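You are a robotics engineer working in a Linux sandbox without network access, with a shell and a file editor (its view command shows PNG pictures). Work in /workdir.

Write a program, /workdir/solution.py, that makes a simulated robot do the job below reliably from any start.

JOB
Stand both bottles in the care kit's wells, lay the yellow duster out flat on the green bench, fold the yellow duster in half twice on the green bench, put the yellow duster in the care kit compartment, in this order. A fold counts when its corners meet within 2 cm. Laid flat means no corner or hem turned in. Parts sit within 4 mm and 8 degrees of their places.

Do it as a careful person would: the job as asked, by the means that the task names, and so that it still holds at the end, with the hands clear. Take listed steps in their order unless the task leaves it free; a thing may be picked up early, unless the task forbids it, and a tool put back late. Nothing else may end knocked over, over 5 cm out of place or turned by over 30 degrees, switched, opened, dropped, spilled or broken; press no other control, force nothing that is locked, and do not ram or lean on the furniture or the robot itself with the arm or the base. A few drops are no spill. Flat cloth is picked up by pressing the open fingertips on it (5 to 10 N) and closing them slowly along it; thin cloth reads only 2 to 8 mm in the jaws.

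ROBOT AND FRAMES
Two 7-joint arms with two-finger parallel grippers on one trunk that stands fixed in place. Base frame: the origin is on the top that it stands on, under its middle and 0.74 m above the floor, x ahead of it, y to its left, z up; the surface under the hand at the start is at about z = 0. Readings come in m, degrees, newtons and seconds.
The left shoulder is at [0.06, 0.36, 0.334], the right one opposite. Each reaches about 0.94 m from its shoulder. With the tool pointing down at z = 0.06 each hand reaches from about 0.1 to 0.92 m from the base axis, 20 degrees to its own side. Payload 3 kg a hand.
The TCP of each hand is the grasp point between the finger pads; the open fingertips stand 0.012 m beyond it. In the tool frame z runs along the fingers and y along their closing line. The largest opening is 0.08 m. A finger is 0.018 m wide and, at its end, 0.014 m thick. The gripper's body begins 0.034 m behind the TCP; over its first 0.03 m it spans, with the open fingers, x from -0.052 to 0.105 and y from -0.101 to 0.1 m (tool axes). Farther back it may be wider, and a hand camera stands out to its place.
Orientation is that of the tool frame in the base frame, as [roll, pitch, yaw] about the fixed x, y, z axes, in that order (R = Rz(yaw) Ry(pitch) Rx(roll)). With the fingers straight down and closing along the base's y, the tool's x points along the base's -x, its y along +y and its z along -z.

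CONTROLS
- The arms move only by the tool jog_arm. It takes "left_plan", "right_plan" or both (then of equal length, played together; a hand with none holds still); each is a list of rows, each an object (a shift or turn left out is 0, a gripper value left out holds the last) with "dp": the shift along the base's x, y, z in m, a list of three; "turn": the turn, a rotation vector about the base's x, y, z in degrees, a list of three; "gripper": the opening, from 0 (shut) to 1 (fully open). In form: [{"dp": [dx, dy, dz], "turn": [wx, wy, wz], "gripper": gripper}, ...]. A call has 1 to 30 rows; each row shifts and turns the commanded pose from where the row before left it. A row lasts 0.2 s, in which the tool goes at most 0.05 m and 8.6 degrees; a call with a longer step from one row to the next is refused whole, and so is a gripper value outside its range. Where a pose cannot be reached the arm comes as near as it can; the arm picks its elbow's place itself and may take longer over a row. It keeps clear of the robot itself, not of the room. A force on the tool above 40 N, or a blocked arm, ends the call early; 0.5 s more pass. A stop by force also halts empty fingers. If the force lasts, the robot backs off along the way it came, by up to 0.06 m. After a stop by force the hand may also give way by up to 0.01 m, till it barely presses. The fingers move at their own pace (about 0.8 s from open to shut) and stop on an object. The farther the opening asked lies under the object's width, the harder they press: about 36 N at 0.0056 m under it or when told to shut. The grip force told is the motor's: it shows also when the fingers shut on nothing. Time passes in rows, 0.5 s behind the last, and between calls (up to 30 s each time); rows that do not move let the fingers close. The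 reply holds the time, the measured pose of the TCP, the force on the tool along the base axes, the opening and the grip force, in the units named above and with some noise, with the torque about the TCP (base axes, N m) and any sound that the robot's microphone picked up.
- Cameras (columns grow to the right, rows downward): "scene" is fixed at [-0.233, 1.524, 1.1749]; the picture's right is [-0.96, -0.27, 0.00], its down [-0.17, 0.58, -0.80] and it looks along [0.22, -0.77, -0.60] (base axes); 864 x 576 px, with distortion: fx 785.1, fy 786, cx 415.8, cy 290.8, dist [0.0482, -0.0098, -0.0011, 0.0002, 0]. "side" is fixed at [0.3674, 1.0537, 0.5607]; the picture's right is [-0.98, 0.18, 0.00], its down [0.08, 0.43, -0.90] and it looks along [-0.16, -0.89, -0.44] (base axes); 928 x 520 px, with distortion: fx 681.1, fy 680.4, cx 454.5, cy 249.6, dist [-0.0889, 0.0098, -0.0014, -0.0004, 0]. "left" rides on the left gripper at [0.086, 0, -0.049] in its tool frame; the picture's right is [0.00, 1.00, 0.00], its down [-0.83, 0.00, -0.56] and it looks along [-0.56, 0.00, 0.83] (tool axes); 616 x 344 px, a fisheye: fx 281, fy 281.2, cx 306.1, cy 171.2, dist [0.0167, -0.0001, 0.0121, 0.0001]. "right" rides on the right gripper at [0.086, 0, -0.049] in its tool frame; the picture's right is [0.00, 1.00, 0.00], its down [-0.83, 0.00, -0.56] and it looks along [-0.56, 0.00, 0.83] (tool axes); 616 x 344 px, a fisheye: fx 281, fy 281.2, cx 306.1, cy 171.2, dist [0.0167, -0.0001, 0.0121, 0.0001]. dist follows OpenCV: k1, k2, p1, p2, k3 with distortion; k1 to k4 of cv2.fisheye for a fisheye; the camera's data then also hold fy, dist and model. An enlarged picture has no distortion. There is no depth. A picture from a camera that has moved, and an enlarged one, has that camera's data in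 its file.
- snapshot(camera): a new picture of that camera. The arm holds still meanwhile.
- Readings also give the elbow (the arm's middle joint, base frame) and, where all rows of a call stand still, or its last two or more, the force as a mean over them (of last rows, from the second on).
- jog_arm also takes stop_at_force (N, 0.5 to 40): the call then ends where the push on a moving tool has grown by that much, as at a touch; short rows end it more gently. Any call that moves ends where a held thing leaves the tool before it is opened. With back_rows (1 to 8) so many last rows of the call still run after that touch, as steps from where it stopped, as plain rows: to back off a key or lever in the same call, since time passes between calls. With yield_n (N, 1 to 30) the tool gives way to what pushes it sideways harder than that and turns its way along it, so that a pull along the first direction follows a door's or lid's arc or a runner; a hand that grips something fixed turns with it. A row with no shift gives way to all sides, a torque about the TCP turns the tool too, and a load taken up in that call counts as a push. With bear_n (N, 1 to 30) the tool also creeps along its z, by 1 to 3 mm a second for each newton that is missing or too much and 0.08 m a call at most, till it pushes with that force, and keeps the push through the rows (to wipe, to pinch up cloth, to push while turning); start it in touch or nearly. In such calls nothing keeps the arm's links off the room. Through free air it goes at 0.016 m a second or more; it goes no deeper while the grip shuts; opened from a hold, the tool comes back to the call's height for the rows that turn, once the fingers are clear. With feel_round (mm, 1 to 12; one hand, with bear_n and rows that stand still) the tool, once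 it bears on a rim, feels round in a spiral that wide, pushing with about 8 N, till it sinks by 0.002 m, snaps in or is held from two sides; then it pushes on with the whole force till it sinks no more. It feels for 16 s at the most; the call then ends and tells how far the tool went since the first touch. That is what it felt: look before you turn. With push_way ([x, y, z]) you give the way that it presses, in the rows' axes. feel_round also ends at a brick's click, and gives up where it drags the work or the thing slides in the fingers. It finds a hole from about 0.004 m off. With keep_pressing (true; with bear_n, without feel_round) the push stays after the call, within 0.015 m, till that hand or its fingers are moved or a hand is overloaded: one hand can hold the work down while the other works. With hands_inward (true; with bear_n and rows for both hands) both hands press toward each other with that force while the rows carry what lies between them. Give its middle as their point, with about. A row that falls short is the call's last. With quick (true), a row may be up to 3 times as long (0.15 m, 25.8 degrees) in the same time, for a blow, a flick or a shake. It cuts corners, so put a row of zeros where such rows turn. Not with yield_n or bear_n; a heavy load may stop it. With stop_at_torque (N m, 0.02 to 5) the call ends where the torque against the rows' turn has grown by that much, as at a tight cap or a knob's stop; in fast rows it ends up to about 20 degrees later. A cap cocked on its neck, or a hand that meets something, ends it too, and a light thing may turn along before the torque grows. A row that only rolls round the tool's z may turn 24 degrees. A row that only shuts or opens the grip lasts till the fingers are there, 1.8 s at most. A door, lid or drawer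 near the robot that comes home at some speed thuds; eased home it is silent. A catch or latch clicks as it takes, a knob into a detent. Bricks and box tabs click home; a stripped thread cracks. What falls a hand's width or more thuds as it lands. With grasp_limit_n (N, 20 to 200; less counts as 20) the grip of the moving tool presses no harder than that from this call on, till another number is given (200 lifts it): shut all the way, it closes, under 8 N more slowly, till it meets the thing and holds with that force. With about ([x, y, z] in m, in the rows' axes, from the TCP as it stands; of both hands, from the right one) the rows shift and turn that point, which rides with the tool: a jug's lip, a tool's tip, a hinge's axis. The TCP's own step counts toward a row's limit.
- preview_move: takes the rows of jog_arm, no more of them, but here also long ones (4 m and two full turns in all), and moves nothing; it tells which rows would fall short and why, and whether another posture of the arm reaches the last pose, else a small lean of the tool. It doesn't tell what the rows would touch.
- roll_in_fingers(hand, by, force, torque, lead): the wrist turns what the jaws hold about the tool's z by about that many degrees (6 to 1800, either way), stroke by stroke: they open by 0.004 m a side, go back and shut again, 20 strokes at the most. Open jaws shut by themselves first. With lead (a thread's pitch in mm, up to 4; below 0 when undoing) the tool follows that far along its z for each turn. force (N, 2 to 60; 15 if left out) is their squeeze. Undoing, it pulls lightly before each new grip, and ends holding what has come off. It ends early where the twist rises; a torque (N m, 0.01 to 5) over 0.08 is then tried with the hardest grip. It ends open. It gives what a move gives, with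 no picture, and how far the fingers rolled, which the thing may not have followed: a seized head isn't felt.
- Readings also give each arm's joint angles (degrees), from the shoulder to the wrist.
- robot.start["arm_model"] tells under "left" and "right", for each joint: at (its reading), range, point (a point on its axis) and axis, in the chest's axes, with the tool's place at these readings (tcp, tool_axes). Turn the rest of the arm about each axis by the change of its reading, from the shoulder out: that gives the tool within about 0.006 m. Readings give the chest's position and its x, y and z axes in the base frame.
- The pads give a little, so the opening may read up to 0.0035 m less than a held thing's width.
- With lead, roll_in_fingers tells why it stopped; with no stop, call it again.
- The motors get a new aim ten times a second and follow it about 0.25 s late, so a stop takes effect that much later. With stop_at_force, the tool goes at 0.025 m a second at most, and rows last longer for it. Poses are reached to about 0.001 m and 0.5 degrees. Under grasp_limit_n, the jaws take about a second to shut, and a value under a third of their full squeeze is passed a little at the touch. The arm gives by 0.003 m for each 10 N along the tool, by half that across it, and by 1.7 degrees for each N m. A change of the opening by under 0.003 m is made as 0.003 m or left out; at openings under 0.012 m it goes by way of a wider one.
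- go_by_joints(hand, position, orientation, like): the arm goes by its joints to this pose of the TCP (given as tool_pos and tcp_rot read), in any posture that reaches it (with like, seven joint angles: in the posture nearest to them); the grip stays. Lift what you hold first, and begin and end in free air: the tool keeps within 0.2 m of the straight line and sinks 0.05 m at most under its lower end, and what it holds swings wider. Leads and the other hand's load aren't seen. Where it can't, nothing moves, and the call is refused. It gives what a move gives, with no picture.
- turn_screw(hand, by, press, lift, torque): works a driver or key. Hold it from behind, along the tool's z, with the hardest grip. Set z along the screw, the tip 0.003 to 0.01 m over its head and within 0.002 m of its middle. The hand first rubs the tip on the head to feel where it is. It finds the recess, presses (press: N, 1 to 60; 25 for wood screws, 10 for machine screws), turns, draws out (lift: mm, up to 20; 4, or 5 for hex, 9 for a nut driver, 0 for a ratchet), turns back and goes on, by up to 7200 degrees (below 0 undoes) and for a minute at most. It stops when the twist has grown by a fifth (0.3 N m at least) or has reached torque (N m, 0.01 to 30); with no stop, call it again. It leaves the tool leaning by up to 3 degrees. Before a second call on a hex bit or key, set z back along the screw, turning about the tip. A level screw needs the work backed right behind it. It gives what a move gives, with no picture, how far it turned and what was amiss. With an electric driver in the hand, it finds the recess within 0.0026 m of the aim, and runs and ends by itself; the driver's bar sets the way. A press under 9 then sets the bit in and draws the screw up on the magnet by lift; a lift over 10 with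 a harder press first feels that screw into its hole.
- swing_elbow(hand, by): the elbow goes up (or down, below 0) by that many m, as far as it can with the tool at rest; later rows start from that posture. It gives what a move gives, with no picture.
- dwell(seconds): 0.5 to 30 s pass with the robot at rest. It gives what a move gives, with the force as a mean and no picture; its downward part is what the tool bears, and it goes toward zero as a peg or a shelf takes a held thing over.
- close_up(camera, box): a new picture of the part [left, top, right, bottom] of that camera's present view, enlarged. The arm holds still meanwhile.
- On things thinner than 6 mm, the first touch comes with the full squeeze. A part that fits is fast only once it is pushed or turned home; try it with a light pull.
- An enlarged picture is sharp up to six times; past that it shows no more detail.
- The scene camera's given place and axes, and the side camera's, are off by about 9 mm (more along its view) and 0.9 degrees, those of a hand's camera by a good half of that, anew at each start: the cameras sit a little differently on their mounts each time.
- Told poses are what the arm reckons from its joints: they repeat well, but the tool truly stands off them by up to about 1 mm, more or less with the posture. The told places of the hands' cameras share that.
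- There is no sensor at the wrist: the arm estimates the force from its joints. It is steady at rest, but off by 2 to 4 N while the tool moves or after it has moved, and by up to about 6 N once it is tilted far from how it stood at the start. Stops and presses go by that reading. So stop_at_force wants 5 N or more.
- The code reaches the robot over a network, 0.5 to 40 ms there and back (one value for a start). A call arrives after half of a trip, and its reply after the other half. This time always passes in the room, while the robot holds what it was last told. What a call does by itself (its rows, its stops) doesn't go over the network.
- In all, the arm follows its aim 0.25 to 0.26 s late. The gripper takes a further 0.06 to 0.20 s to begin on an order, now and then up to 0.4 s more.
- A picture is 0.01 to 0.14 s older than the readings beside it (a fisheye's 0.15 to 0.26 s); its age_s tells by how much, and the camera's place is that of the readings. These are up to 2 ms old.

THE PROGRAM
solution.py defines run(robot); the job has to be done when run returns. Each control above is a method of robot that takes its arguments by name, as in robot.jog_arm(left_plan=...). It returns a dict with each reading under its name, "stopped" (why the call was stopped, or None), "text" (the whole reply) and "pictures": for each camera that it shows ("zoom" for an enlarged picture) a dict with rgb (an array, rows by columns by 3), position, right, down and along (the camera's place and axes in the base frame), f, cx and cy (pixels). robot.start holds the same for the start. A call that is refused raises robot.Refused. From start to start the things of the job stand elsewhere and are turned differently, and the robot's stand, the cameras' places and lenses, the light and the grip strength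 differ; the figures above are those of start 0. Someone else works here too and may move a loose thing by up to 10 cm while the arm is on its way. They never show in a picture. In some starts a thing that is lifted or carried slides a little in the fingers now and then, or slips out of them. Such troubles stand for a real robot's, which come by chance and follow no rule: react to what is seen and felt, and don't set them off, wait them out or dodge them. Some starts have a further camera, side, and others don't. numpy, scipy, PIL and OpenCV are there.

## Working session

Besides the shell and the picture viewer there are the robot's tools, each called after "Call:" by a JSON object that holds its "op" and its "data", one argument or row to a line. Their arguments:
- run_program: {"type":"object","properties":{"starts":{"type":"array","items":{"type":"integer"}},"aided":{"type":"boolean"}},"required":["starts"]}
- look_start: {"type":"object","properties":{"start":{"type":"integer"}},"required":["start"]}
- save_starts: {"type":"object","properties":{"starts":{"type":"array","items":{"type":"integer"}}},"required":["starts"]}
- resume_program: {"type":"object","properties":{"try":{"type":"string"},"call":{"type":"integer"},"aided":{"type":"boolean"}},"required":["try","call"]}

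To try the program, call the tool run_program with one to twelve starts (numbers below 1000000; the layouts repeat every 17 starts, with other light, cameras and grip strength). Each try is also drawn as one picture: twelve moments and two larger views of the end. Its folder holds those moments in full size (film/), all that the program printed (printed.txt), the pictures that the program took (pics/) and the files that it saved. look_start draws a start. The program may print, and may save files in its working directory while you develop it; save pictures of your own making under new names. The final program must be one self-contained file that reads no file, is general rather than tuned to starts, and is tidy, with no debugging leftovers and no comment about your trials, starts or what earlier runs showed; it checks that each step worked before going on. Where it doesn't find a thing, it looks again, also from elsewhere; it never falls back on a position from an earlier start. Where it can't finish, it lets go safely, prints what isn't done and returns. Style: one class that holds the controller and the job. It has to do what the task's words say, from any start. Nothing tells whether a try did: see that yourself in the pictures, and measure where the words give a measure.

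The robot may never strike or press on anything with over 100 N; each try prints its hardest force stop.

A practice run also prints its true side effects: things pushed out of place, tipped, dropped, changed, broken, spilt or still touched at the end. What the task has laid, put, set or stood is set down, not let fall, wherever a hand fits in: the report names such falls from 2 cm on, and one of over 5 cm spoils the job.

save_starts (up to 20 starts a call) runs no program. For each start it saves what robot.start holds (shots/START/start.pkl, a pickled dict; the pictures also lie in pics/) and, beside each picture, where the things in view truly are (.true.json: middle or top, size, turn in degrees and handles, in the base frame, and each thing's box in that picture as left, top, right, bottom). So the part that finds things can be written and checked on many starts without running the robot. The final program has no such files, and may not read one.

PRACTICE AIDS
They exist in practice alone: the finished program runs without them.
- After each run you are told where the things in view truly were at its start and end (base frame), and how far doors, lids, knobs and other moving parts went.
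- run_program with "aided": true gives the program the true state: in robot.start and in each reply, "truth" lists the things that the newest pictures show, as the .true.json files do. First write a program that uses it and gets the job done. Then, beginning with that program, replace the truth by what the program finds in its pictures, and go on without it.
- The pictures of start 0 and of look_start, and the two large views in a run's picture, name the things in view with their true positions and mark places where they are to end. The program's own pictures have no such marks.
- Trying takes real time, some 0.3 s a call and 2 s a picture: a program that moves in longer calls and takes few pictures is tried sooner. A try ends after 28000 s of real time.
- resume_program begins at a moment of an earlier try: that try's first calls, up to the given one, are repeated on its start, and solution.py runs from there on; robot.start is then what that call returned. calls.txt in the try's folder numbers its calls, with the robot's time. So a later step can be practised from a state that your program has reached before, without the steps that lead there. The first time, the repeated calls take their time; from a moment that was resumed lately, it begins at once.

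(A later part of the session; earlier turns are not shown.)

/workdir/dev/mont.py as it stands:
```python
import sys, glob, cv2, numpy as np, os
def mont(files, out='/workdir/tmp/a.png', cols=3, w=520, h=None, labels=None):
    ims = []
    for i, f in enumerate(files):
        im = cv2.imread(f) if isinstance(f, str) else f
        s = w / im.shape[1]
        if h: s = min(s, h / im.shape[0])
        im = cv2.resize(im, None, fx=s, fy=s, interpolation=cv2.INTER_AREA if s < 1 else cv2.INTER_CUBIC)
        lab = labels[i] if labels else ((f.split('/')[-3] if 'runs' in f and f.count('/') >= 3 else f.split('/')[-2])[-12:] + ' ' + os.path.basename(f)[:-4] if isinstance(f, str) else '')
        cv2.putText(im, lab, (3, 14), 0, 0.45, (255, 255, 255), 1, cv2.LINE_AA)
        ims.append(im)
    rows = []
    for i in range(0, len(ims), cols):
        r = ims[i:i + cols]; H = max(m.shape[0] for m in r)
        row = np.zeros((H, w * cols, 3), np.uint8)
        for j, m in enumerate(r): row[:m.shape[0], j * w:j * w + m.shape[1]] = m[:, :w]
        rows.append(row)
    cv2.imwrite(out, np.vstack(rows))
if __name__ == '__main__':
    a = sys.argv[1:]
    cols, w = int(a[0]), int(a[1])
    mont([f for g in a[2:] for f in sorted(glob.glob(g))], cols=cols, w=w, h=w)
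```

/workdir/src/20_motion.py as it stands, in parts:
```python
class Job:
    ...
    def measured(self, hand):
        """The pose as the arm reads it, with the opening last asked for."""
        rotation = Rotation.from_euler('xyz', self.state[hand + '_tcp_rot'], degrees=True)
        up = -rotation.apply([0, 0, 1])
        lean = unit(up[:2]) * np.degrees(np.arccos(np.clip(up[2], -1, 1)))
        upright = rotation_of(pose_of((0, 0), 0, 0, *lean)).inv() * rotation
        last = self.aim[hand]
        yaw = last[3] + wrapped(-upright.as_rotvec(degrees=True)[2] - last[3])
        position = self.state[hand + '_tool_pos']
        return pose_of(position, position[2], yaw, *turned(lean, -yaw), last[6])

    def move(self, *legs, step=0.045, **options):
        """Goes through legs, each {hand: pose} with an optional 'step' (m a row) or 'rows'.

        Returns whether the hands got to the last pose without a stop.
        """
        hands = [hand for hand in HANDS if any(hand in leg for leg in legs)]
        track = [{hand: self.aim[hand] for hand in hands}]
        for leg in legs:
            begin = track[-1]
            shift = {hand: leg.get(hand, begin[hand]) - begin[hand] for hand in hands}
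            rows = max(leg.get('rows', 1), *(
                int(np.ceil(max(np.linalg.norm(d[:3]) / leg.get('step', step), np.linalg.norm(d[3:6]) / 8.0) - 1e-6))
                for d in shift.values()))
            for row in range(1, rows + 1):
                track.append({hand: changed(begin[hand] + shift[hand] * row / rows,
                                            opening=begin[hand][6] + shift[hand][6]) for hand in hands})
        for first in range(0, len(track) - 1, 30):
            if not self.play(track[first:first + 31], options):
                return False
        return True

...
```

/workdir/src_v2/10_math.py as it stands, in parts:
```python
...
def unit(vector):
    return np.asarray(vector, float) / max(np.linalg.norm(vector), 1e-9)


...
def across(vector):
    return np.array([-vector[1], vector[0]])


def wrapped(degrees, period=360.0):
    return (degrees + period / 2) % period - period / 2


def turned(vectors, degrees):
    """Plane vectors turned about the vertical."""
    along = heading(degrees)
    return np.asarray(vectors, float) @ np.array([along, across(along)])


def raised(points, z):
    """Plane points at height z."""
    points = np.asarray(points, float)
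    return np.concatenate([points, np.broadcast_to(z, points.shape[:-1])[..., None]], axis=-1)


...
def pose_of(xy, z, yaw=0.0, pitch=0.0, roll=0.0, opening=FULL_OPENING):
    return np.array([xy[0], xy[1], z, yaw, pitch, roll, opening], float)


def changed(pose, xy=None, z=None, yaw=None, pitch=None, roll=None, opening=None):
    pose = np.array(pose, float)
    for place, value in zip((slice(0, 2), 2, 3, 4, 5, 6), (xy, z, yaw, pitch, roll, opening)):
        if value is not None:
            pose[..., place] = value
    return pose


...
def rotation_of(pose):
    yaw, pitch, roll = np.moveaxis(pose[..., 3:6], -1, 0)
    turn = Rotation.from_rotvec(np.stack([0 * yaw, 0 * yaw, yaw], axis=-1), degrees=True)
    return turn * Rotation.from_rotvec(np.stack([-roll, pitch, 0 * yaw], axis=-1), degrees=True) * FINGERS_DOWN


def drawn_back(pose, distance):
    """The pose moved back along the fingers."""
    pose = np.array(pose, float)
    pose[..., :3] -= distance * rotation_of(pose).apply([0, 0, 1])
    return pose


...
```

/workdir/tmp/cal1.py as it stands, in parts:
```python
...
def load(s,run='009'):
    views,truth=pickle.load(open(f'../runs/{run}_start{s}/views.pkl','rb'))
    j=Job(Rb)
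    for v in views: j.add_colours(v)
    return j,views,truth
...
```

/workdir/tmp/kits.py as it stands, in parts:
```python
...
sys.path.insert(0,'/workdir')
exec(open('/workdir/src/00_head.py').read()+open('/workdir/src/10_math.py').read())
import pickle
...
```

```bash
cd /workdir; cat dev/debug.py dev/e_study.py dev/state.py dev/build.sh dev/lg.py
```

```text
# ======================= development only =======================
import time, pickle
np.set_printoptions(precision=3, suppress=True, linewidth=220)
LOG = open('log.txt', 'w')
def log(*a):
    print(*a, file=LOG, flush=True)

class TimeUp(Exception): pass
class Spy:
    def __init__(self, robot):
        self.last = 0; self.r = robot; self.start = robot.start; self.Refused = robot.Refused
        self.t0 = time.time(); self.n = 0; self.truth = {}; self.note(robot.start)
        self.id = STARTS.get(tuple(robot.start['left_tool_pos']), -1)
    def note(self, s):
        for t in s.get('truth') or []:
            was = self.truth.get(t['name'])
            if was and 'duster' not in t['name'] and 'centre' in t and np.linalg.norm(np.subtract(t['centre'], was['centre'])) > 0.003:
                log('RES MOVED', t['name'], was['centre'], t['centre'], t.get('tilt'))
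            self.truth[t['name']] = t
            if t['name'] == 'yellow duster' and t['own_corners'] != getattr(self, 'last', 0) and s.get('pictures'):
                self.last = t['own_corners']
                C = np.array(t['own_corners'])
                log('   truth', t['own_corners'], 'open', t['lies_open'], 'top', t['top_z'], 'sides', np.linalg.norm(C - np.roll(C, -1, 0), axis=1))
    def __getattr__(self, name):
        f = getattr(self.r, name)
        def call(**kw):
            s = f(**kw); self.n += 1
            head = f"  #{self.n} {name} rt={time.time()-self.t0:.0f} t={s.get('clock')}"
            if name == 'jog_arm':
                extra = [l for l in s['text'].split('\n') if not l.startswith(('clock', 'left_', 'right_', 'chest', 'left joints', 'right joints', 'stop'))]
                for h in HANDS:
                    if h + '_plan' in kw:
                        head += f" | {h[0]}{len(kw[h+'_plan'])} {s[h+'_tool_pos']} F={s[h+'_wrist_force']} o={s[h+'_opening']} g={s[h+'_finger_force']}"
                if s['stopped'] or extra: head += f"\n  !! {s['stopped']} {extra} q={s['left_joint angles']} {s['right_joint angles']}"
            log(head); self.note(s)
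            return s
        return call

LIMIT = 1700
def note(self, what, poses=None, cost=0):
    duster = self.duster
    if time.time() - self.robot.t0 > LIMIT and what in ('hang', 'tips', 'hem', 'corners', 'frame'): raise TimeUp
    self.count = getattr(self, 'count', 0) + 1
    v = duster['view']; mid = duster['middle']; cell = 0.001; o = mid - 0.24
    im = np.clip(top_view(v, v['rgb'], o, (480, 480), cell, 0.002), 0, 255).astype(np.uint8)[..., ::-1].copy()
    px = lambda p: tuple(int(round(t)) for t in ((np.asarray(p)[:2] - o) / cell)[::-1])
    T = self.robot.truth.get('yellow duster')
    if T:
        for c in T['own_corners']: cv2.circle(im, px(c), 5, (0, 0, 255), 1, cv2.LINE_AA)
    for h, p in (poses or {}).items():
        u = heading(p[3] + 90) * p[6] / 2
        cv2.line(im, px(p[:2] - u), px(p[:2] + u), (255, 0, 0) if h == LEFT else (255, 0, 255), 2, cv2.LINE_AA)
    cv2.putText(im, f"{self.robot.id}.{self.count} {what} a={duster['area']:.2f} T={T['lies_open'] if T else '-'}", (3, 470), 0, 0.8, (255, 255, 255), 2, cv2.LINE_AA)
    cv2.imwrite(f'n{self.count:02d}.jpg', im)
    log('RES note', self.count, what, round(cost, 1), round(duster['area'], 3), T['lies_open'] if T else '', 'call', self.robot.n, 'rt', round(time.time() - self.robot.t0))
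    keep = {k: v[k] for k in v if k not in ('red', 'blue', 'light', 'bench', 'yellow', 'smooth')}
    pickle.dump(dict(view=keep, truth=T, kit=self.kit, bottles=self.bottles, walls=self.walls, room=None if self.room is None else self.room.astype(np.float16), err=self.camera_error, bench=self.bench_colour, aim=self.aim, call=self.robot.n), open(f'n{self.count:02d}.pkl', 'wb'))
Job.note = note

def peek(j, tag, forward, save=True):
    if not getattr(j, 'peeking', False): return
    j.move({h: j.aim[h] for h in HANDS}, {'rows': 1})
    j.peeks = getattr(j, 'peeks', 0) + 1
    out = []
    for h in HANDS:
        p = j.measured(h)
        if p[2] > 0.299 and j.rests(h): continue
        v = j.picture(h, p[:3] - [0, 0, 0.012], 280)
        if save: cv2.imwrite(f'p{j.peeks:03d}{h[0]}_{tag}.jpg', cv2.resize(v['rgb'][..., ::-1], (480, round(480 * v['rgb'].shape[0] / v['rgb'].shape[1])), interpolation=cv2.INTER_AREA))
        C = np.array(j.robot.truth['yellow duster']['own_corners'])
        text = h[0] + f" o={j.state[h+'_opening']}"
        for k in range(4):
            d = C[k] - p[:3]
            if np.linalg.norm(d) < 0.1: text += f" c{k}({1000*d[:2]@forward:.0f},{1000*d[:2]@across(forward):.0f},{1000*d[2]+12:.0f})"
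        out.append(text)
    log('RES peek', j.peeks, tag, ' | '.join(out))
Job.peek = peek

def report(j, what, variant=''):
    C = np.array(j.robot.truth['yellow duster']['own_corners'])
    D = np.linalg.norm(C[:, None] - C, axis=2) * 1000
    log('RES RESULT', what, variant, 'd01 d23 d12 d30 d02 d13', np.round([D[0, 1], D[2, 3], D[1, 2], D[3, 0], D[0, 2], D[1, 3]]), j.duster['size'], round(j.duster['fill'], 2))
    j.note(what)
    return C

def glance(j, tag):
    if not getattr(j, 'peeking', False): return
    j.peeks = getattr(j, 'peeks', 0) + 1
    hands = [h for h in HANDS if not j.rests(h)]
    mid = np.mean([j.aim[h][:3] for h in hands], axis=0); mid[2] = mid[2] / 2 + 0.01
    for cam in ('scene',):
        if not hasattr(j, 'fixed'):
            j.fixed = j.robot.snapshot(camera=cam)['pictures'][cam]
        c = j.fixed
        p = pixels_of(dict(c, place=np.array(c['position']), axes=np.array([c['right'], c['down'], c['along']]).T), mid)
        r = 0.2 * c['f'] / np.linalg.norm(mid - c['position'])
        p = np.clip(p, r + 1, np.array(c['rgb'].shape[1::-1]) - r - 1)
        v = j.robot.close_up(camera=cam, box=[int(p[0] - r), int(p[1] - 0.75 * r), int(p[0] + r), int(p[1] + 0.75 * r)])['pictures']['zoom']
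        cv2.imwrite(f'g{j.peeks:03d}_{tag}.jpg', cv2.resize(v['rgb'][..., ::-1], (480, 360), interpolation=cv2.INTER_AREA))
    log('RES glance', j.peeks, tag, j.robot.truth['yellow duster']['own_corners'], [j.state[h + '_opening'] for h in hands], [j.aim[h][:3] for h in hands])
Job.glance = glance

def side(j, tag, save=False):
    j.peeks = getattr(j, 'peeks', 0) + 1
    j.move({h: j.aim[h] for h in HANDS}, {'rows': 1})
    p = j.measured(RIGHT); q = p[:3].copy(); q[2] = q[2] / 2
    v = j.picture(RIGHT, q, 300)
    if save: cv2.imwrite(f'g{j.peeks:03d}_{tag}.jpg', v['rgb'][..., ::-1])
    C = np.array(j.robot.truth['yellow duster']['own_corners'])
    D = np.linalg.norm(C[:, None] - C, axis=2).max()
    log('RES side', tag, np.round((C - [p[0], p[1], 0]) * 1000).astype(int).tolist(), round(D * 1000), p[:3], [j.state[h + '_opening'] for h in HANDS], j.state['right_wrist_force'], round(time.time() - j.robot.t0))

def run(robot):
    j = resumed(robot); j.peeking = False
    d = j.see_duster()
    inset, w = 0.026, 0.076
    f = d['frame']; x = f[:, 0].mean(); y0, y1 = np.sort(f[:, 1])[:2].mean(), np.sort(f[:, 1])[2:].mean(); L = d['size'][1]
    poses = {LEFT: pose_of((x, y1 - 0.016), 0.014, -90, -20, 0, w), RIGHT: pose_of((x, y0 + inset), 0.014, 90, -20, 0, w)}
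    j.hover(j.above(poses, 0.05))
    j.pinch(poses, 0.016)
    j.move({h: j.aim[h] for h in HANDS}, {'rows': 3})
    side(j, 'pinched', True)
    Lh = (L - w) / 2 + 0.016
    def at(dx, z, roll=0):
        return {h: changed(p, xy=p[:2] + [dx, SIDE[h] * extra / 2 - 0.03 * min(z * 10, 1) * (z > 0.05) - 0.03 * (z <= 0.05) * started], z=z, opening=0.0, roll=-roll * SIDE[h]) for h, p in poses.items()}
    extra = 0; started = 0
    j.move(at(0.02, 0.04), at(0.1, Lh - 0.015), step=0.012); started = 1
    for extra, roll, step, slope in ((0, 0, 0.012, 1), (0, 40, 0.012, 1), (0, 0, 0.045, 1), (-0.005, 0, 0.012, 1), (0, 40, 0.03, 1), (0, 0, 0.012, 0.5), (0.002, 20, 0.02, 1), (0, 0, 0.012, 1)):
        log('RES variant', extra, roll, step, slope)
        j.move(at(0.12, Lh + 0.02, roll), step=0.02); side(j, 'hang', True)
        j.move(at(0.095, Lh + 0.0, roll), at(0.095 - 0.03 * slope, Lh - 0.018, roll), at(0.095 - 0.07 * slope, Lh - 0.05, roll * 0.8), at(-0.04, 0.04), at(-0.055, 0.028), step=step); side(j, 'laid')
        j.move(at(0.04, 0.09), step=0.025)

def resumed(robot):
    import zlib, base64
    S = pickle.loads(zlib.decompress(base64.b64decode("eJzt3X9sE9cdAHA752B+NsBYxbqKCxNdo05Q2NYJodKX4mhesZK1rGio7Rry48KZOXbwD6UJ0DMbIWTcxo88VmDThES7LV0VNq1a9wNhq9M2Rjs2oBMgoHVaMQZdV6OxkpYQ73747HN857uz70yWfr9/RD6/976f9+69u7NDuIs69lb/xibEZlzDEt/0hjF7pz/S3tG1qLElEKQWtUd8YW9TMNjUhdnpjUGqJeAPhYORljDux2ylUBOzTn+rWKUfe2w92GVvxr14Fa7x2D1ED6Yr2crWcFcHxTepaFuK+7aLpQRrfxA3NDSsTHEh/PDYwri5zzW3d/DC93cGTiNXdd2rB58eij009Uz/jTda45grZp3NgXDYR4Uw3+VZXZTPF+isDnh91eL7mHbQTr4b9BSpExXcxqw+18yDB77zZn3Fn9H7oQ8vrtyTiPHp3CjcPeQenLNxG2Y/0Ul7w1R1R8DnDdHa6aZeP/l+3YnX0IGrD11ZveedsekibGVnk88XwnQFOynU0uRrCnJ7gL4jdx/Qs/P3gGvypC17XTt8lxHextWi76MXuib//r81T+189VJMeIvrrKMtSCn0rv7Y4R4BiSyR7+hNSjt6xbHDNggICAgICAgICAgICAgICAgICAgICAgICAgICIiPedhTqYSZ+VLpiMrec6ZSwyakdqbGREJWWJVKjZhgkGONpPkGAsMcg7TIkC/WIg2nEQMVZ5DJ3O08Q56U0W845DlHc8uYQkZKv0Hm5IwXNlLZMrsBA0XlXctpReQRsj4QBgwmkdNsZ35e5cVbZcTIbaYR2YWFDBiyZqS2kV0UjBEj2wxpG5lJ56dcr2GXrRVGhxFN1yWMGVIzm1Z+PuLpuk4DBpFtZtdjJIozEtmX+o0qY4a0ePOu3kohVSb5jVG1rLnhNGhIK92gITXTcQhmdw8yYMiumMYNnfMhM0g9htR1xoBBZpshPYZ0xOYMStuQmjEGDHvOoDRC1jV9RlSoS+gx7HnNdB3m0lnBqW2QCs10HebSga7DYFSbacawrJMFDaVmug4PaS0ho8aIwv5TjVHZjihk2NWbaUc020kDhryZdsRtmfVhxJA1045kdu6MGAmb7ikXEyNtY2yfR2x6z1Z8xDN9NGLwE6Kb4JY6WYwxrPcIzI1CRlEJwbDM0H0sgFEWgwRDt4HAGFcGA4ZuwyTidhtmXaIKGYz1hmnDKGAw1hvmDUPdQGDoNkgwxpVh1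gc4MMwxynG+AkO/ofuXL2CUxdD5e1wwJpCh8qn9VhmMBJoYRpw002BumxEt4hps2CjiPGbYKOKbqLqBbqPBgJEXJBglGnFTDeWTxkQxEqYe57fPGC7is4Th31+Zev0ox+/IJoph3pcDMP5fjImydskyGEwZDNOIj4HBgAEGGGCAkQnTCDDAAAMMMMAAAwwwwAADDDDAAAMMMMAAAwwwwBifxkT529rb+Pe7YIABBhhggAEGGGCAAQYYYIABBhhggAEGGGCAAQYYYIABBhhggFE+Q7yrkaXGqPiv8JYaSfHON5YaUfF/yltp8LmdFhv8swoIi43hdBorDeGpPYy1RoJPg6w14mUwonwasgxGlbWGkMZpqTFaNoMowdhFahkjJRojx2z23gLll2OSYS/a0KrBT0OJhvhsL0b1ZoojfOphKU9xRlSoMVf1BtPD/HkqY6SKMTIPtiJVKiT4c0j6QWZMcUbmGX4FDLJEI/MsQrUbVcX5otKMhJYR5YvStZBFho0/h2SMotZVXMMYlRukdQZRohHVMPi1bZeMqgIGM04MlXsyCceoZDgLrKtSDemJnoUMdSJrqNwja7hcBkpm6pTBKG3t6jHsJa6rgsawOYbKusoxbBYeH6R0JbPmfJVrMKUZKuMQklZJqYszMtdBtfu75RioKCPzmUHNiJZuZBqp3W8vLjfI0gzbqO3LG95SMaRTSKmGymB4g5SMKhMMhf+ZkDDbUKgpGlGx2GmNkTTdYPIqjMgNorjP7VoGnxVZbKQEI26tEZUZdjMMhQoJ3khYayRlhs2aY5C/EuoxGL2G0olxVPZlzbapdEPxBC83ZpZuKF5wo5wxrJK5CINUqhI310DKBjn+jdyHWysaUV2GYlMxchuTCjU+4JeCtqHUNB3JnIqO/Ar828SYakqh/Blw9OapVU/GNXpzVkwQz8s5NireGrzx5k+nPVz7sEN8w54/BDGEg3Du1n8ssTlW2NDLP6vTzK0e935vczKqVFBXSlYICAgICAgICAiICRc4jJtZggoG8WZcwzp8VFsY0w7a6bH1YHpKL16Fazx2zyRuY1afa/G1525M83rXxK7c/MnvqB0L0dTE8WV0d3fs0g9nTu75ZzBGJ4YW/HX6VvSfNT94ZuD4kzEhe2XQu44ulPW5P3Ze8D1xd+yuR7779V+da4n95fyyfS/6liPi7P3uhvrHUe2K2td/GepGmz5567F987YJWSNsZTPlb6H5btN1+bkJbuMOtqLti7hvu/geQc9uaGhYyX/tEH54bFyaPtf0jsgDRxPJ1UfnHeiv5TPTnlKy7bpefXTtC91HHfv31or9JJq87Wq9dKbzLtXKu3R98p0rM++5gDrmDLqHup9Hvf+2HTqx+CzKnc1ltdKrjUK9l5HaiHi5g8sr1k4gvvacwTOxLwhxekzeBYp5I6yjpak9JFs5/KvJHYGQN+wN+BVmnNA73rlbHH/YuaRzCNXt8F2+OfALVL91xlcP47+jwiuKz9/DtV7ouvvdt7+0Mib2OYlGBq6dqm+uFdejozXQqdY5vvGi1PxbH0Suoj2vMV+Jba5HDzac3P3U6FCabvIF/OsKtJZqSzssnU2k7W3YXbthl1DAVrQ8w22F5u/n4gC31cVtUW1CcLuI39rQL8wG12NvSGm4DtGsPhVodJ741G4kDvuuWPSV2m+9/aft0na65+2BVsqHWWebN0RTXRTmxrKOagxhNzr+9ANo03u7WSK4rhnXr7HX0xUeohdHpB2tZ1r5sd/qvX7+zJbT6MW1j6+69+DF2EfPrj8S7n/D0KQ9kZm0ps+vXnzfwNf0Tdorzcy55V1X0zO9FvGT4PpI76RJtdNzFk1nE2j6R+Nxyl5f/+yH5z9zkn5JNl0RtsLbij0z2MpwMBKmxePS39TOtZvRRfl8gc7q1kgoTAUxO6mF8oeDFP4GrnGjc/uF8bjRweb6U9cGRtxorfiCYp0tgaCfCob4ikLdE+fu7P1cxXQ3OvLebjr48/lutI3ffuS3VE5x7IUtkxZcvP/TbhTuHnIPztkoFg8dj397tn+fO/Zjx9z+8JH1bvRoWhKLuZc3L7dzycXRuRH70uQln73SRVHcmAIdjd048xY7jVsQjWO7N/Ruz7xfP/Yvd+xQWMgxBjjBZf3bpbVc8Q2hp2OLi+09xU7xealQY6CD8nNdTBw6M3V5x/ORyKL/AaeUccU=")))
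    spy = Spy(robot); spy.id = S['id']
    spy.start = dict(robot.start, pictures={h: dict(c, rgb=np.zeros(c['rgb'], np.uint8)) for h, c in S['cams'].items()})
    j = Job(spy)
    j.kit, j.bottles, j.walls, j.camera_error, j.bench_colour, j.aim = S['kit'], S['bottles'], S['walls'], S['err'], S['bench'], S['aim']
    j.free = np.unpackbits(S['free'])[:450 * 800].reshape(450, 800) > 0
    j.room = cv2.distanceTransform(j.free.astype(np.uint8), cv2.DIST_L2, 5) * MAP_CELL
    j.duster_place = np.mean(S['truth']['own_corners'], axis=0)[:2]
    return j
#!/bin/bash
# build.sh [experiment.py ...]
cd /workdir
if [ -z "$1" ]; then cat src/*.py > solution.py; else cat $(ls src/*.py | grep -v 99_) dev/starts.py dev/debug.py "$@" > solution.py; fi
python3 -c "import ast;ast.parse(open('solution.py').read())" && wc -l solution.py
import sys,re,glob
pat=sys.argv[2] if len(sys.argv)>2 else 'RES|!!'
for f in sorted(glob.glob(sys.argv[1]+'/log.txt')):
    print('===',f.split('/')[1])
    for l in open(f):
        if 'changed by as much' in l: continue
        if re.search(pat,l):
            l=l.rstrip().replace('; the commanded pose is now the measured one','').replace(' (the readings are from after the stop)','').replace('out of reach, approached as far as the arm can','OOR').replace('the force on the tool passed its limit at','F>').replace('array','').replace('stopped in ','')
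            l=re.sub(r'\s+',' ',l)
            print(l[:int(sys.argv[3]) if len(sys.argv)>3 else 220])
```

Call:
{"op": "resume_program", "data": {
  "try": "022_start13",
  "call": 202,
  "aided": true
}}

```text
start 13: the program ran to its end; ended at 443 s after 69 calls; force stops 0; side effects: ck cloth is still touched; picture: runs/028_start13/film.png
truly, at the start (base frame, m): wooden care kit middle [0.302, -0.543, 0.015], turned -167.0 degrees; white polish bottle middle [0.425, -0.246, 0.057], turned 151.0 degrees; yellow oil bottle middle [0.258, -0.317, 0.049], turned -66.0 degrees; yellow duster middle [0.426, 0.201, 0.023], its own corners [[0.376, 0.192, 0.001], [0.466, 0.11, 0.001], [0.397, 0.157, 0.022], [0.382, 0.324, 0.001]], 18% lying open; green bench top [0.338, -0.09, 0.0], turned 90.0 degrees; care kit compartment top [0.333, -0.536, 0.005], turned -167.0 degrees; hand brush middle [0.67, -0.11, 0.039], turned -86.0 degrees; small enamel tin middle [0.675, 0.3, 0.036], turned -120.0 degrees; wood stain tin middle [0.66, 0.41, 0.059], turned -80.0 degrees
truly, at the end (base frame, m): wooden care kit middle [0.304, -0.544, 0.015], turned -167.0 degrees; white polish bottle middle [0.217, -0.612, 0.062], turned 151.0 degrees; yellow oil bottle middle [0.196, -0.52, 0.054], turned -76.0 degrees; yellow duster middle [0.445, 0.006, 0.034], its own corners [[0.487, -0.066, 0.001], [0.48, -0.069, 0.001], [0.465, -0.076, 0.001], [0.471, -0.073, 0.007]], 13% lying open; green bench top [0.338, -0.09, 0.0], turned 90.0 degrees; care kit compartment top [0.335, -0.537, 0.005], turned -167.0 degrees; hand brush middle [0.67, -0.11, 0.039], turned -86.0 degrees; small enamel tin middle [0.675, 0.3, 0.036], turned -120.0 degrees;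 wood stain tin middle [0.66, 0.41, 0.059], turned -80.0 degrees
```

```bash
cd /workdir; python3 dev/lg.py 'runs/028_start*' 'RES|!!' 240; python3 dev/mont.py 3 520 'runs/028_start13/g*.jpg'
```

```text
=== 028_start13
RES pinch 0 {'left': (0.0035, 45.2, ([ 0.399, 0.099, -90. , -20. , 0.076])), 'right': (0.0053, 6.0, ([ 0.399, -0.023, 90. , -20. , 0.076]))}
RES side pinched [[128, -18, 1], [-124, -17, 1], [-125, -19, 5], [123, -20, 3]] 253 [ 0.4 -0.023 0.017] [0.0035, 0.0053] [-0.1, -0.1, 3.0] 53
RES variant 0 0 0.012 1
RES side hang [[8, -19, 19], [-9, -15, 19], [-13, -19, 23], [10, -8, 29]] 26 [ 0.519 -0.053 0.162] [0.0035, 0.0053] [-0.5, -0.5, -1.1] 77
RES side laid [[121, -20, 2], [119, -13, 1], [106, -19, 1], [126, -15, 2]] 20 [ 0.345 -0.052 0.03 ] [0.0035, 0.0053] [-0.6, -1.7, -0.2] 100
RES variant 0 40 0.012 1
RES side hang [[15, -16, 20], [13, -17, 20], [6, -19, 22], [19, -5, 45]] 30 [ 0.52 -0.052 0.162] [0.0035, 0.0053] [-0.5, -1.7, -1.0] 128
RES side laid [[123, -14, 2], [118, -14, 1], [111, -18, 1], [102, -5, 6]] 23 [ 0.345 -0.052 0.03 ] [0.0035, 0.0055] [1.0, -0.8, 3.2] 153
RES variant 0 0 0.045 1
RES side hang [[11, -15, 14], [7, -17, 17], [2, -19, 21], [17, -22, 34]] 22 [ 0.519 -0.053 0.161] [0.0032, 0.0051] [-1.3, -0.8, 1.5] 173
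RES side laid [[124, -13, 2], [119, -14, 1], [109, -18, 1], [109, -18, 5]] 17 [ 0.344 -0.053 0.03 ] [0.0035, 0.0053] [0.4, -1.5, 3.1] 193
RES variant -0.005 0 0.012 1
RES side hang [[12, -20, 15], [6, -20, 17], [0, -23, 21], [38, -18, 34]] 40 [ 0.519 -0.05 0.162] [0.0032, 0.0051] [-0.4, -0.1, 0.0] 215
RES side laid [[128, -17, 1], [118, -18, 1], [105, -23, 1], [109, -19, 5]] 24 [ 0.345 -0.05 0.029] [0.0032, 0.0053] [0.6, -0.9, 3.9] 240
RES variant 0 40 0.03 1
RES side hang [[18, -14, 17], [12, -17, 18], [7, -19, 21], [32, -20, 49]] 38 [ 0.52 -0.052 0.161] [0.0032, 0.0051] [0.9, -0.8, 0.6] 270
RES side laid [[126, -11, 2], [119, -15, 1], [110, -20, 1], [92, -14, 5]] 34 [ 0.344 -0.052 0.03 ] [0.0032, 0.0053] [0.9, -0.2, 1.0] 288
RES variant 0 0 0.012 0.5
 !! None ['left hand OOR: row 3 (row 3: joint 5, 6 at its end (1 is at the shoulder); short by 0.007 m and 0.0 degrees)'] q=[10.2, 33.0, 17.2, 107.6, -163.4, -32.9, 100.6] [83.8, 21.3, -47.6, 134.9, 65.2, 34.5, -107.1]
RES side hang [[13, -13, 1], [4, -18, 1], [-8, -24, 1], [1, -13, 5]] 24 [ 0.479 -0.051 0.126] [0.0032, 0.0051] [0.4, -2.5, -0.5] 306
 !! None ['left hand OOR: row 1 (row 1: joint 5, 6 at its end (1 is at the shoulder); short by 0.006 m and 1.0 degrees)'] q=[10.1, 32.7, 17.2, 107.5, -163.1, -32.7, 100.3] [83.5, 21.2, -48.0, 134.3, 64.1, 35.0, -106.3]
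RES side laid [[14, -15, 1], [5, -20, 1], [-9, -26, 1], [15, -19, 3]] 25 [ 0.484 -0.051 0.13 ] [0.0032, 0.0051] [0.1, -2.2, 0.3] 313
RES variant 0.002 20 0.02 1
RES side hang [[19, -10, 11], [15, -14, 13], [10, -19, 19], [35, -21, 41]] 36 [ 0.519 -0.054 0.16 ] [0.0032, 0.0037] [-0.4, 0.7, 0.3] 331
RES side laid [[125, -13, 1], [120, -15, 1], [107, -22, 1], [96, -22, 4]] 31 [ 0.344 -0.054 0.03 ] [0.0032, 0.0039] [1.4, 0.8, 4.5] 354
RES variant 0 0 0.012 1
 !! None ['left hand OOR: row 3 (row 3: joint 5, 6 at its end (1 is at the shoulder); short by 0.009 m and 0.0 degrees)'] q=[9.9, 33.5, 17.7, 107.3, -164.0, -33.0, 101.4] [81.4, 20.4, -45.1, 135.2, 63.8, 33.1, -106.3]
RES side hang [[9, -17, 1], [3, -20, 1], [-13, -27, 1], [-9, -26, 6]] 24 [ 0.479 -0.052 0.125] [0.0032, 0.0037] [-0.3, 1.4, -0.7] 371
 !! None ['left hand OOR: row 1 (row 1: joint 5, 6 at its end (1 is at the shoulder); short by 0.006 m and 0.0 degrees)'] q=[9.8, 33.3, 17.7, 107.2, -163.8, -32.8, 101.0] [81.3, 20.2, -45.6, 134.7, 62.6, 33.6, -105.5]
RES side laid [[10, -18, 1], [3, -21, 1], [-13, -29, 1], [6, -26, 7]] 25 [ 0.484 -0.052 0.13 ] [0.0032, 0.0037] [-0.8, 2.2, 0.0] 381
```

View /workdir/tmp/a.png

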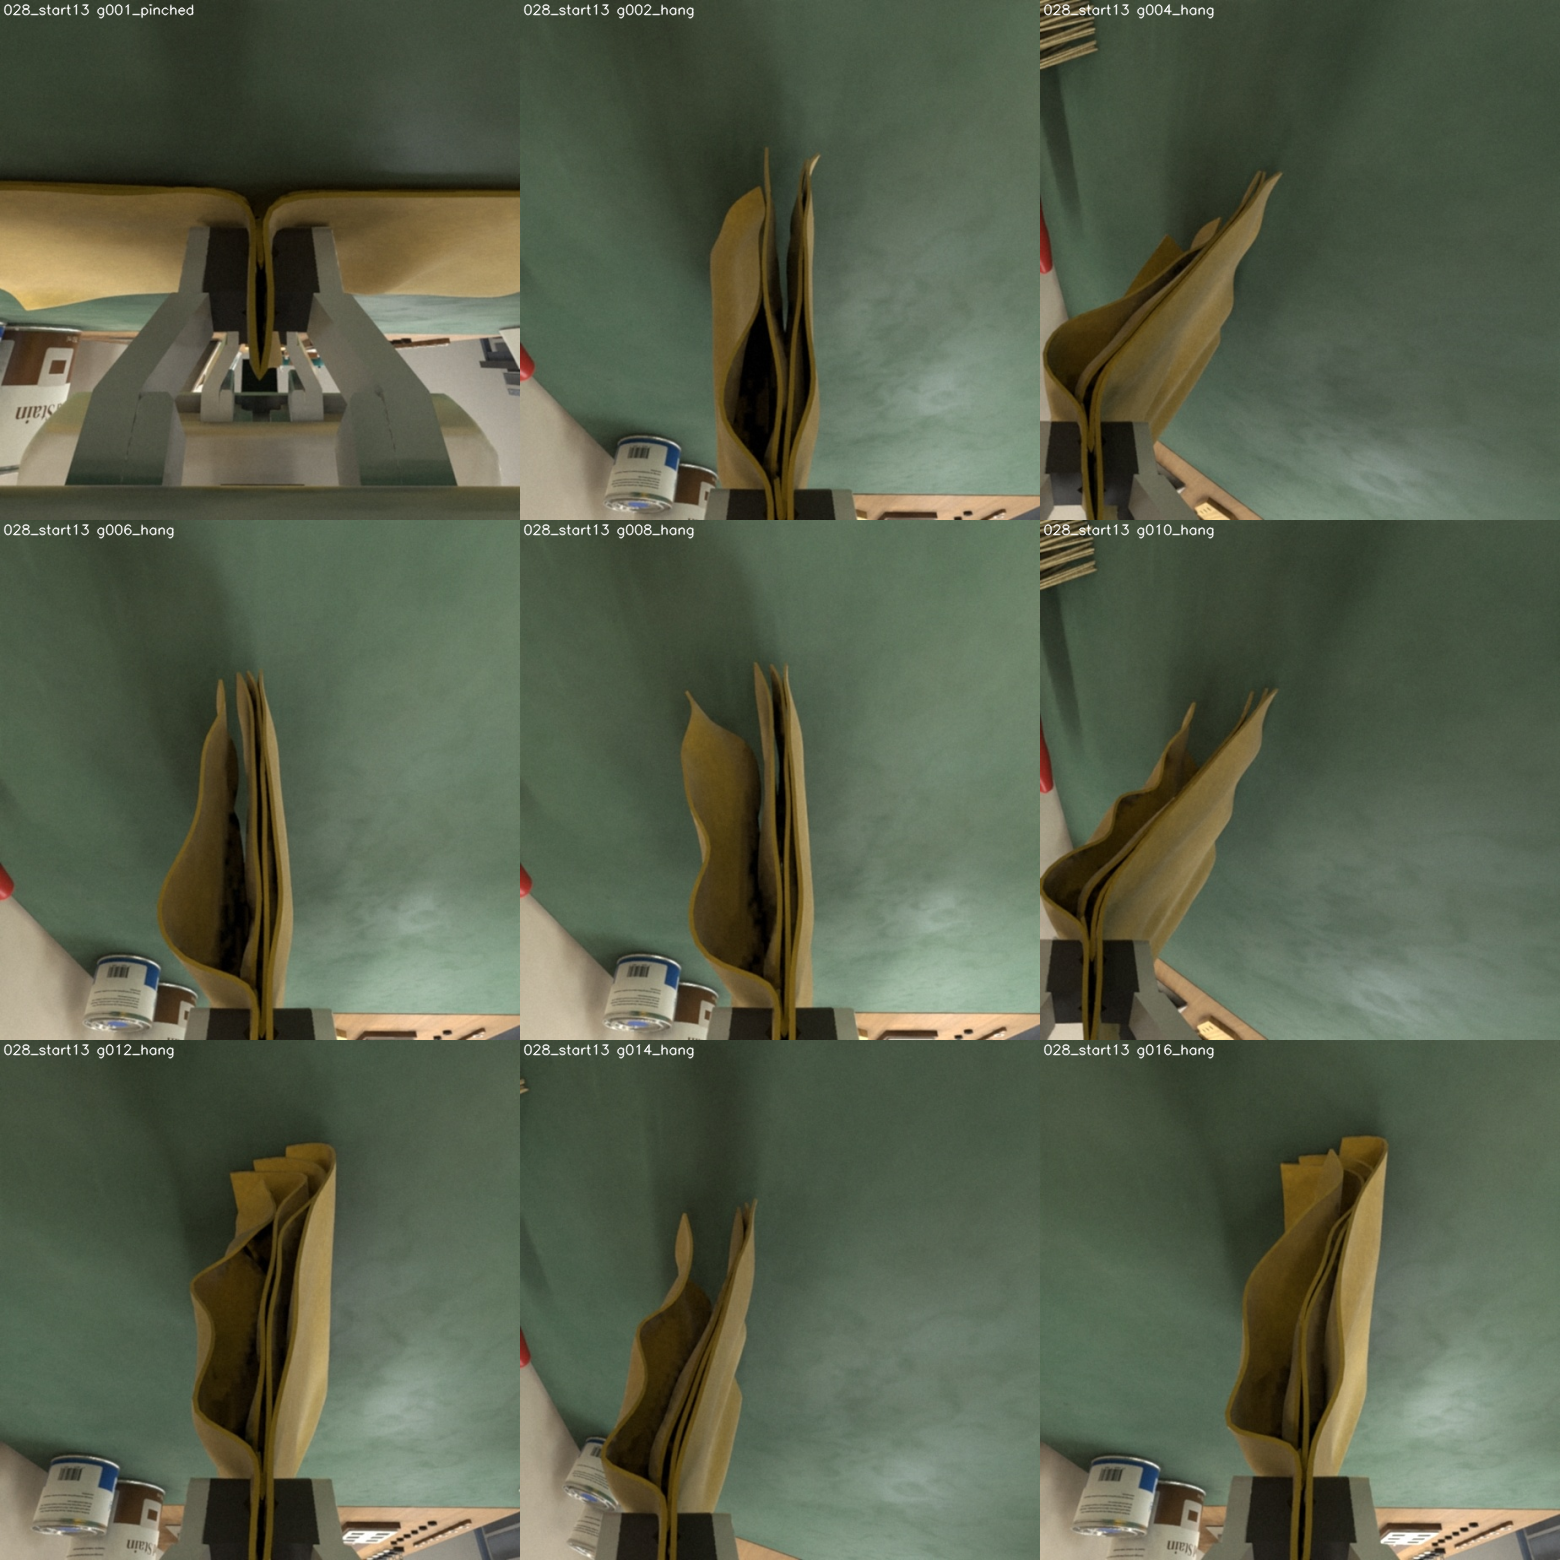

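```bash
cd /workdir; python3 - <<'E'
import re
s=open('src/10_math.py').read()
s=s.replace('''def drawn_back(pose, distance):''','''def oriented(pose, rotation):
    """The pose with this orientation, and a yaw close to its own."""
    up = -rotation.apply([0, 0, 1])
    lean = unit(up[:2]) * np.degrees(np.arccos(np.clip(up[2], -1, 1)))
    upright = rotation_of(pose_of((0, 0), 0, 0, *lean)).inv() * rotation
    yaw = pose[3] + wrapped(-upright.as_rotvec(degrees=True)[2] - pose[3])
    return changed(pose, None, None, yaw, *turned(lean, -yaw))


def tipped(pose, toward, degrees):
    """The pose turned about its TCP so that the wrist goes toward a direction in the plane."""
    return oriented(pose, Rotation.from_rotvec(raised(across(toward), 0.0) * degrees, degrees=True) * rotation_of(pose))


def drawn_back(pose, distance):''')
open('src/10_math.py','w').write(s)
s=open('src/20_motion.py').read()
a=s.index("        rotation = Rotation.from_euler('xyz', self.state[hand + '_tcp_rot']"); b=s.index("    def move(")
s=s[:a]+'''        position = self.state[hand + '_tool_pos']
        return oriented(changed(self.aim[hand], xy=position[:2], z=position[2]),
                        Rotation.from_euler('xyz', self.state[hand + '_tcp_rot'], degrees=True))

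'''+s[b:]
open('src/20_motion.py','w').write(s)
E
grep -n "def variant" -A8 dev/*.py | head -20
python3 - <<'E'
import pickle,glob
s=pickle.load(open(sorted(glob.glob('/workdir/shots/*/start.pkl'))[0],'rb'))
import pprint
pprint.pprint(s['arm_model']['left'],width=200,compact=True)
E
python3 dev/lg.py 'runs/026_start*' 'RES|!!' 260 | tail -22
```

```text
{'at': [21.49, 3.76, 6.22, 120.98, -0.49, 55.3, 28.04],
 'axis': [[0.0, 0.0, -1.0], [0.3664, 0.9305, 0.0], [-0.061, 0.024, -0.9979], [0.4647, 0.8854, -0.0071], [-0.726, 0.3856, 0.5694], [0.469, 0.8832, -0.0001], [0.0001, 0.0, 1.0]],
 'point': [[0.06, 0.36, 0.0], [0.06, 0.36, 0.0], [0.0793, 0.3524, 0.3154], [0.1521, 0.3141, 0.31], [0.4727, 0.1446, 0.1592], [0.4727, 0.1446, 0.1592], [0.5505, 0.1034, 0.0521]],
 'range': [[-164.0, 164.0], [-99.0, 99.0], [-164.0, 164.0], [6.0, 174.0], [-164.0, 164.0], [-33.0, 179.0], [-209.0, 119.0]],
 'slides': [False, False, False, False, False, False, False],
 'tcp': [0.5504, 0.1034, -0.0479],
 'tool_axes': [[-1.0, -0.0011, 0.0001], [-0.0011, 1.0, 0.0], [-0.0001, 0.0, -1.0]]}
=== 026_start13
RES frame [[ 0.238 -0.049]
RES pinch 0 {'left': (0.0037, 30.6, ([ 0.399, 0.099, -90. , -20. , 0.076])), 'right': (0.0064, 4.5, ([ 0.399, -0.025, 90. , -20. , 0.076]))}
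RES side pinched [[127, -18, 1], [-122, -14, 1], [-122, -15, 5], [124, -18, 3]] [ 0.399 -0.025 0.017] [0.0037, 0.0064] [-0.6, -0.6, 5.3] [0.4, -0.4, 9.2]
RES side tent [[30, -24, 1], [-31, -14, 1], [-32, -16, 3], [22, -23, 5]] [ 0.48 -0.026 0.124] [0.0037, 0.0041] [-1.6, -2.9, -0.1] [-0.6, 3.0, 1.4]
RES side hang [[18, -20, 14], [-4, -10, 7], [-13, -15, 13], [42, -12, 29]] [ 0.499 -0.026 0.15 ] [0.0037, 0.0041] [0.3, -3.3, -0.4] [-2.6, 4.6, -0.5]
RES side touch [[26, -22, 1], [26, -9, 1], [-4, -8, 1], [35, -18, 10]] [ 0.445 -0.026 0.129] [0.0037, 0.0041] [0.6, -4.1, -0.3] [0.5, 3.3, 0.8]
RES side half [[64, -22, 1], [65, -8, 1], [44, -18, 1], [58, 3, 6]] [ 0.41 -0.026 0.099] [0.0037, 0.0041] [-0.3, -3.2, -0.6] [0.5, 4.6, -0.2]
RES side laid [[122, -22, 2], [121, -11, 1], [104, -19, 1], [109, 1, 20]] [ 0.316 -0.026 0.026] [0.0037, 0.0041] [-0.5, -4.0, 2.5] [0.8, 3.5, 2.0]
 !! None ['left hand OOR: row 5 (row 5: joint 6, 7 at its end (1 is at the shoulder); short by 0.011 m and 4.0 degrees)'] q=[-52.0, -9.8, 89.8, 141.5, -147.5, -32.7, 118.1] [28.6, -15.7, 27.2, 164.2, 33.6, 19.5, -45.6]
```

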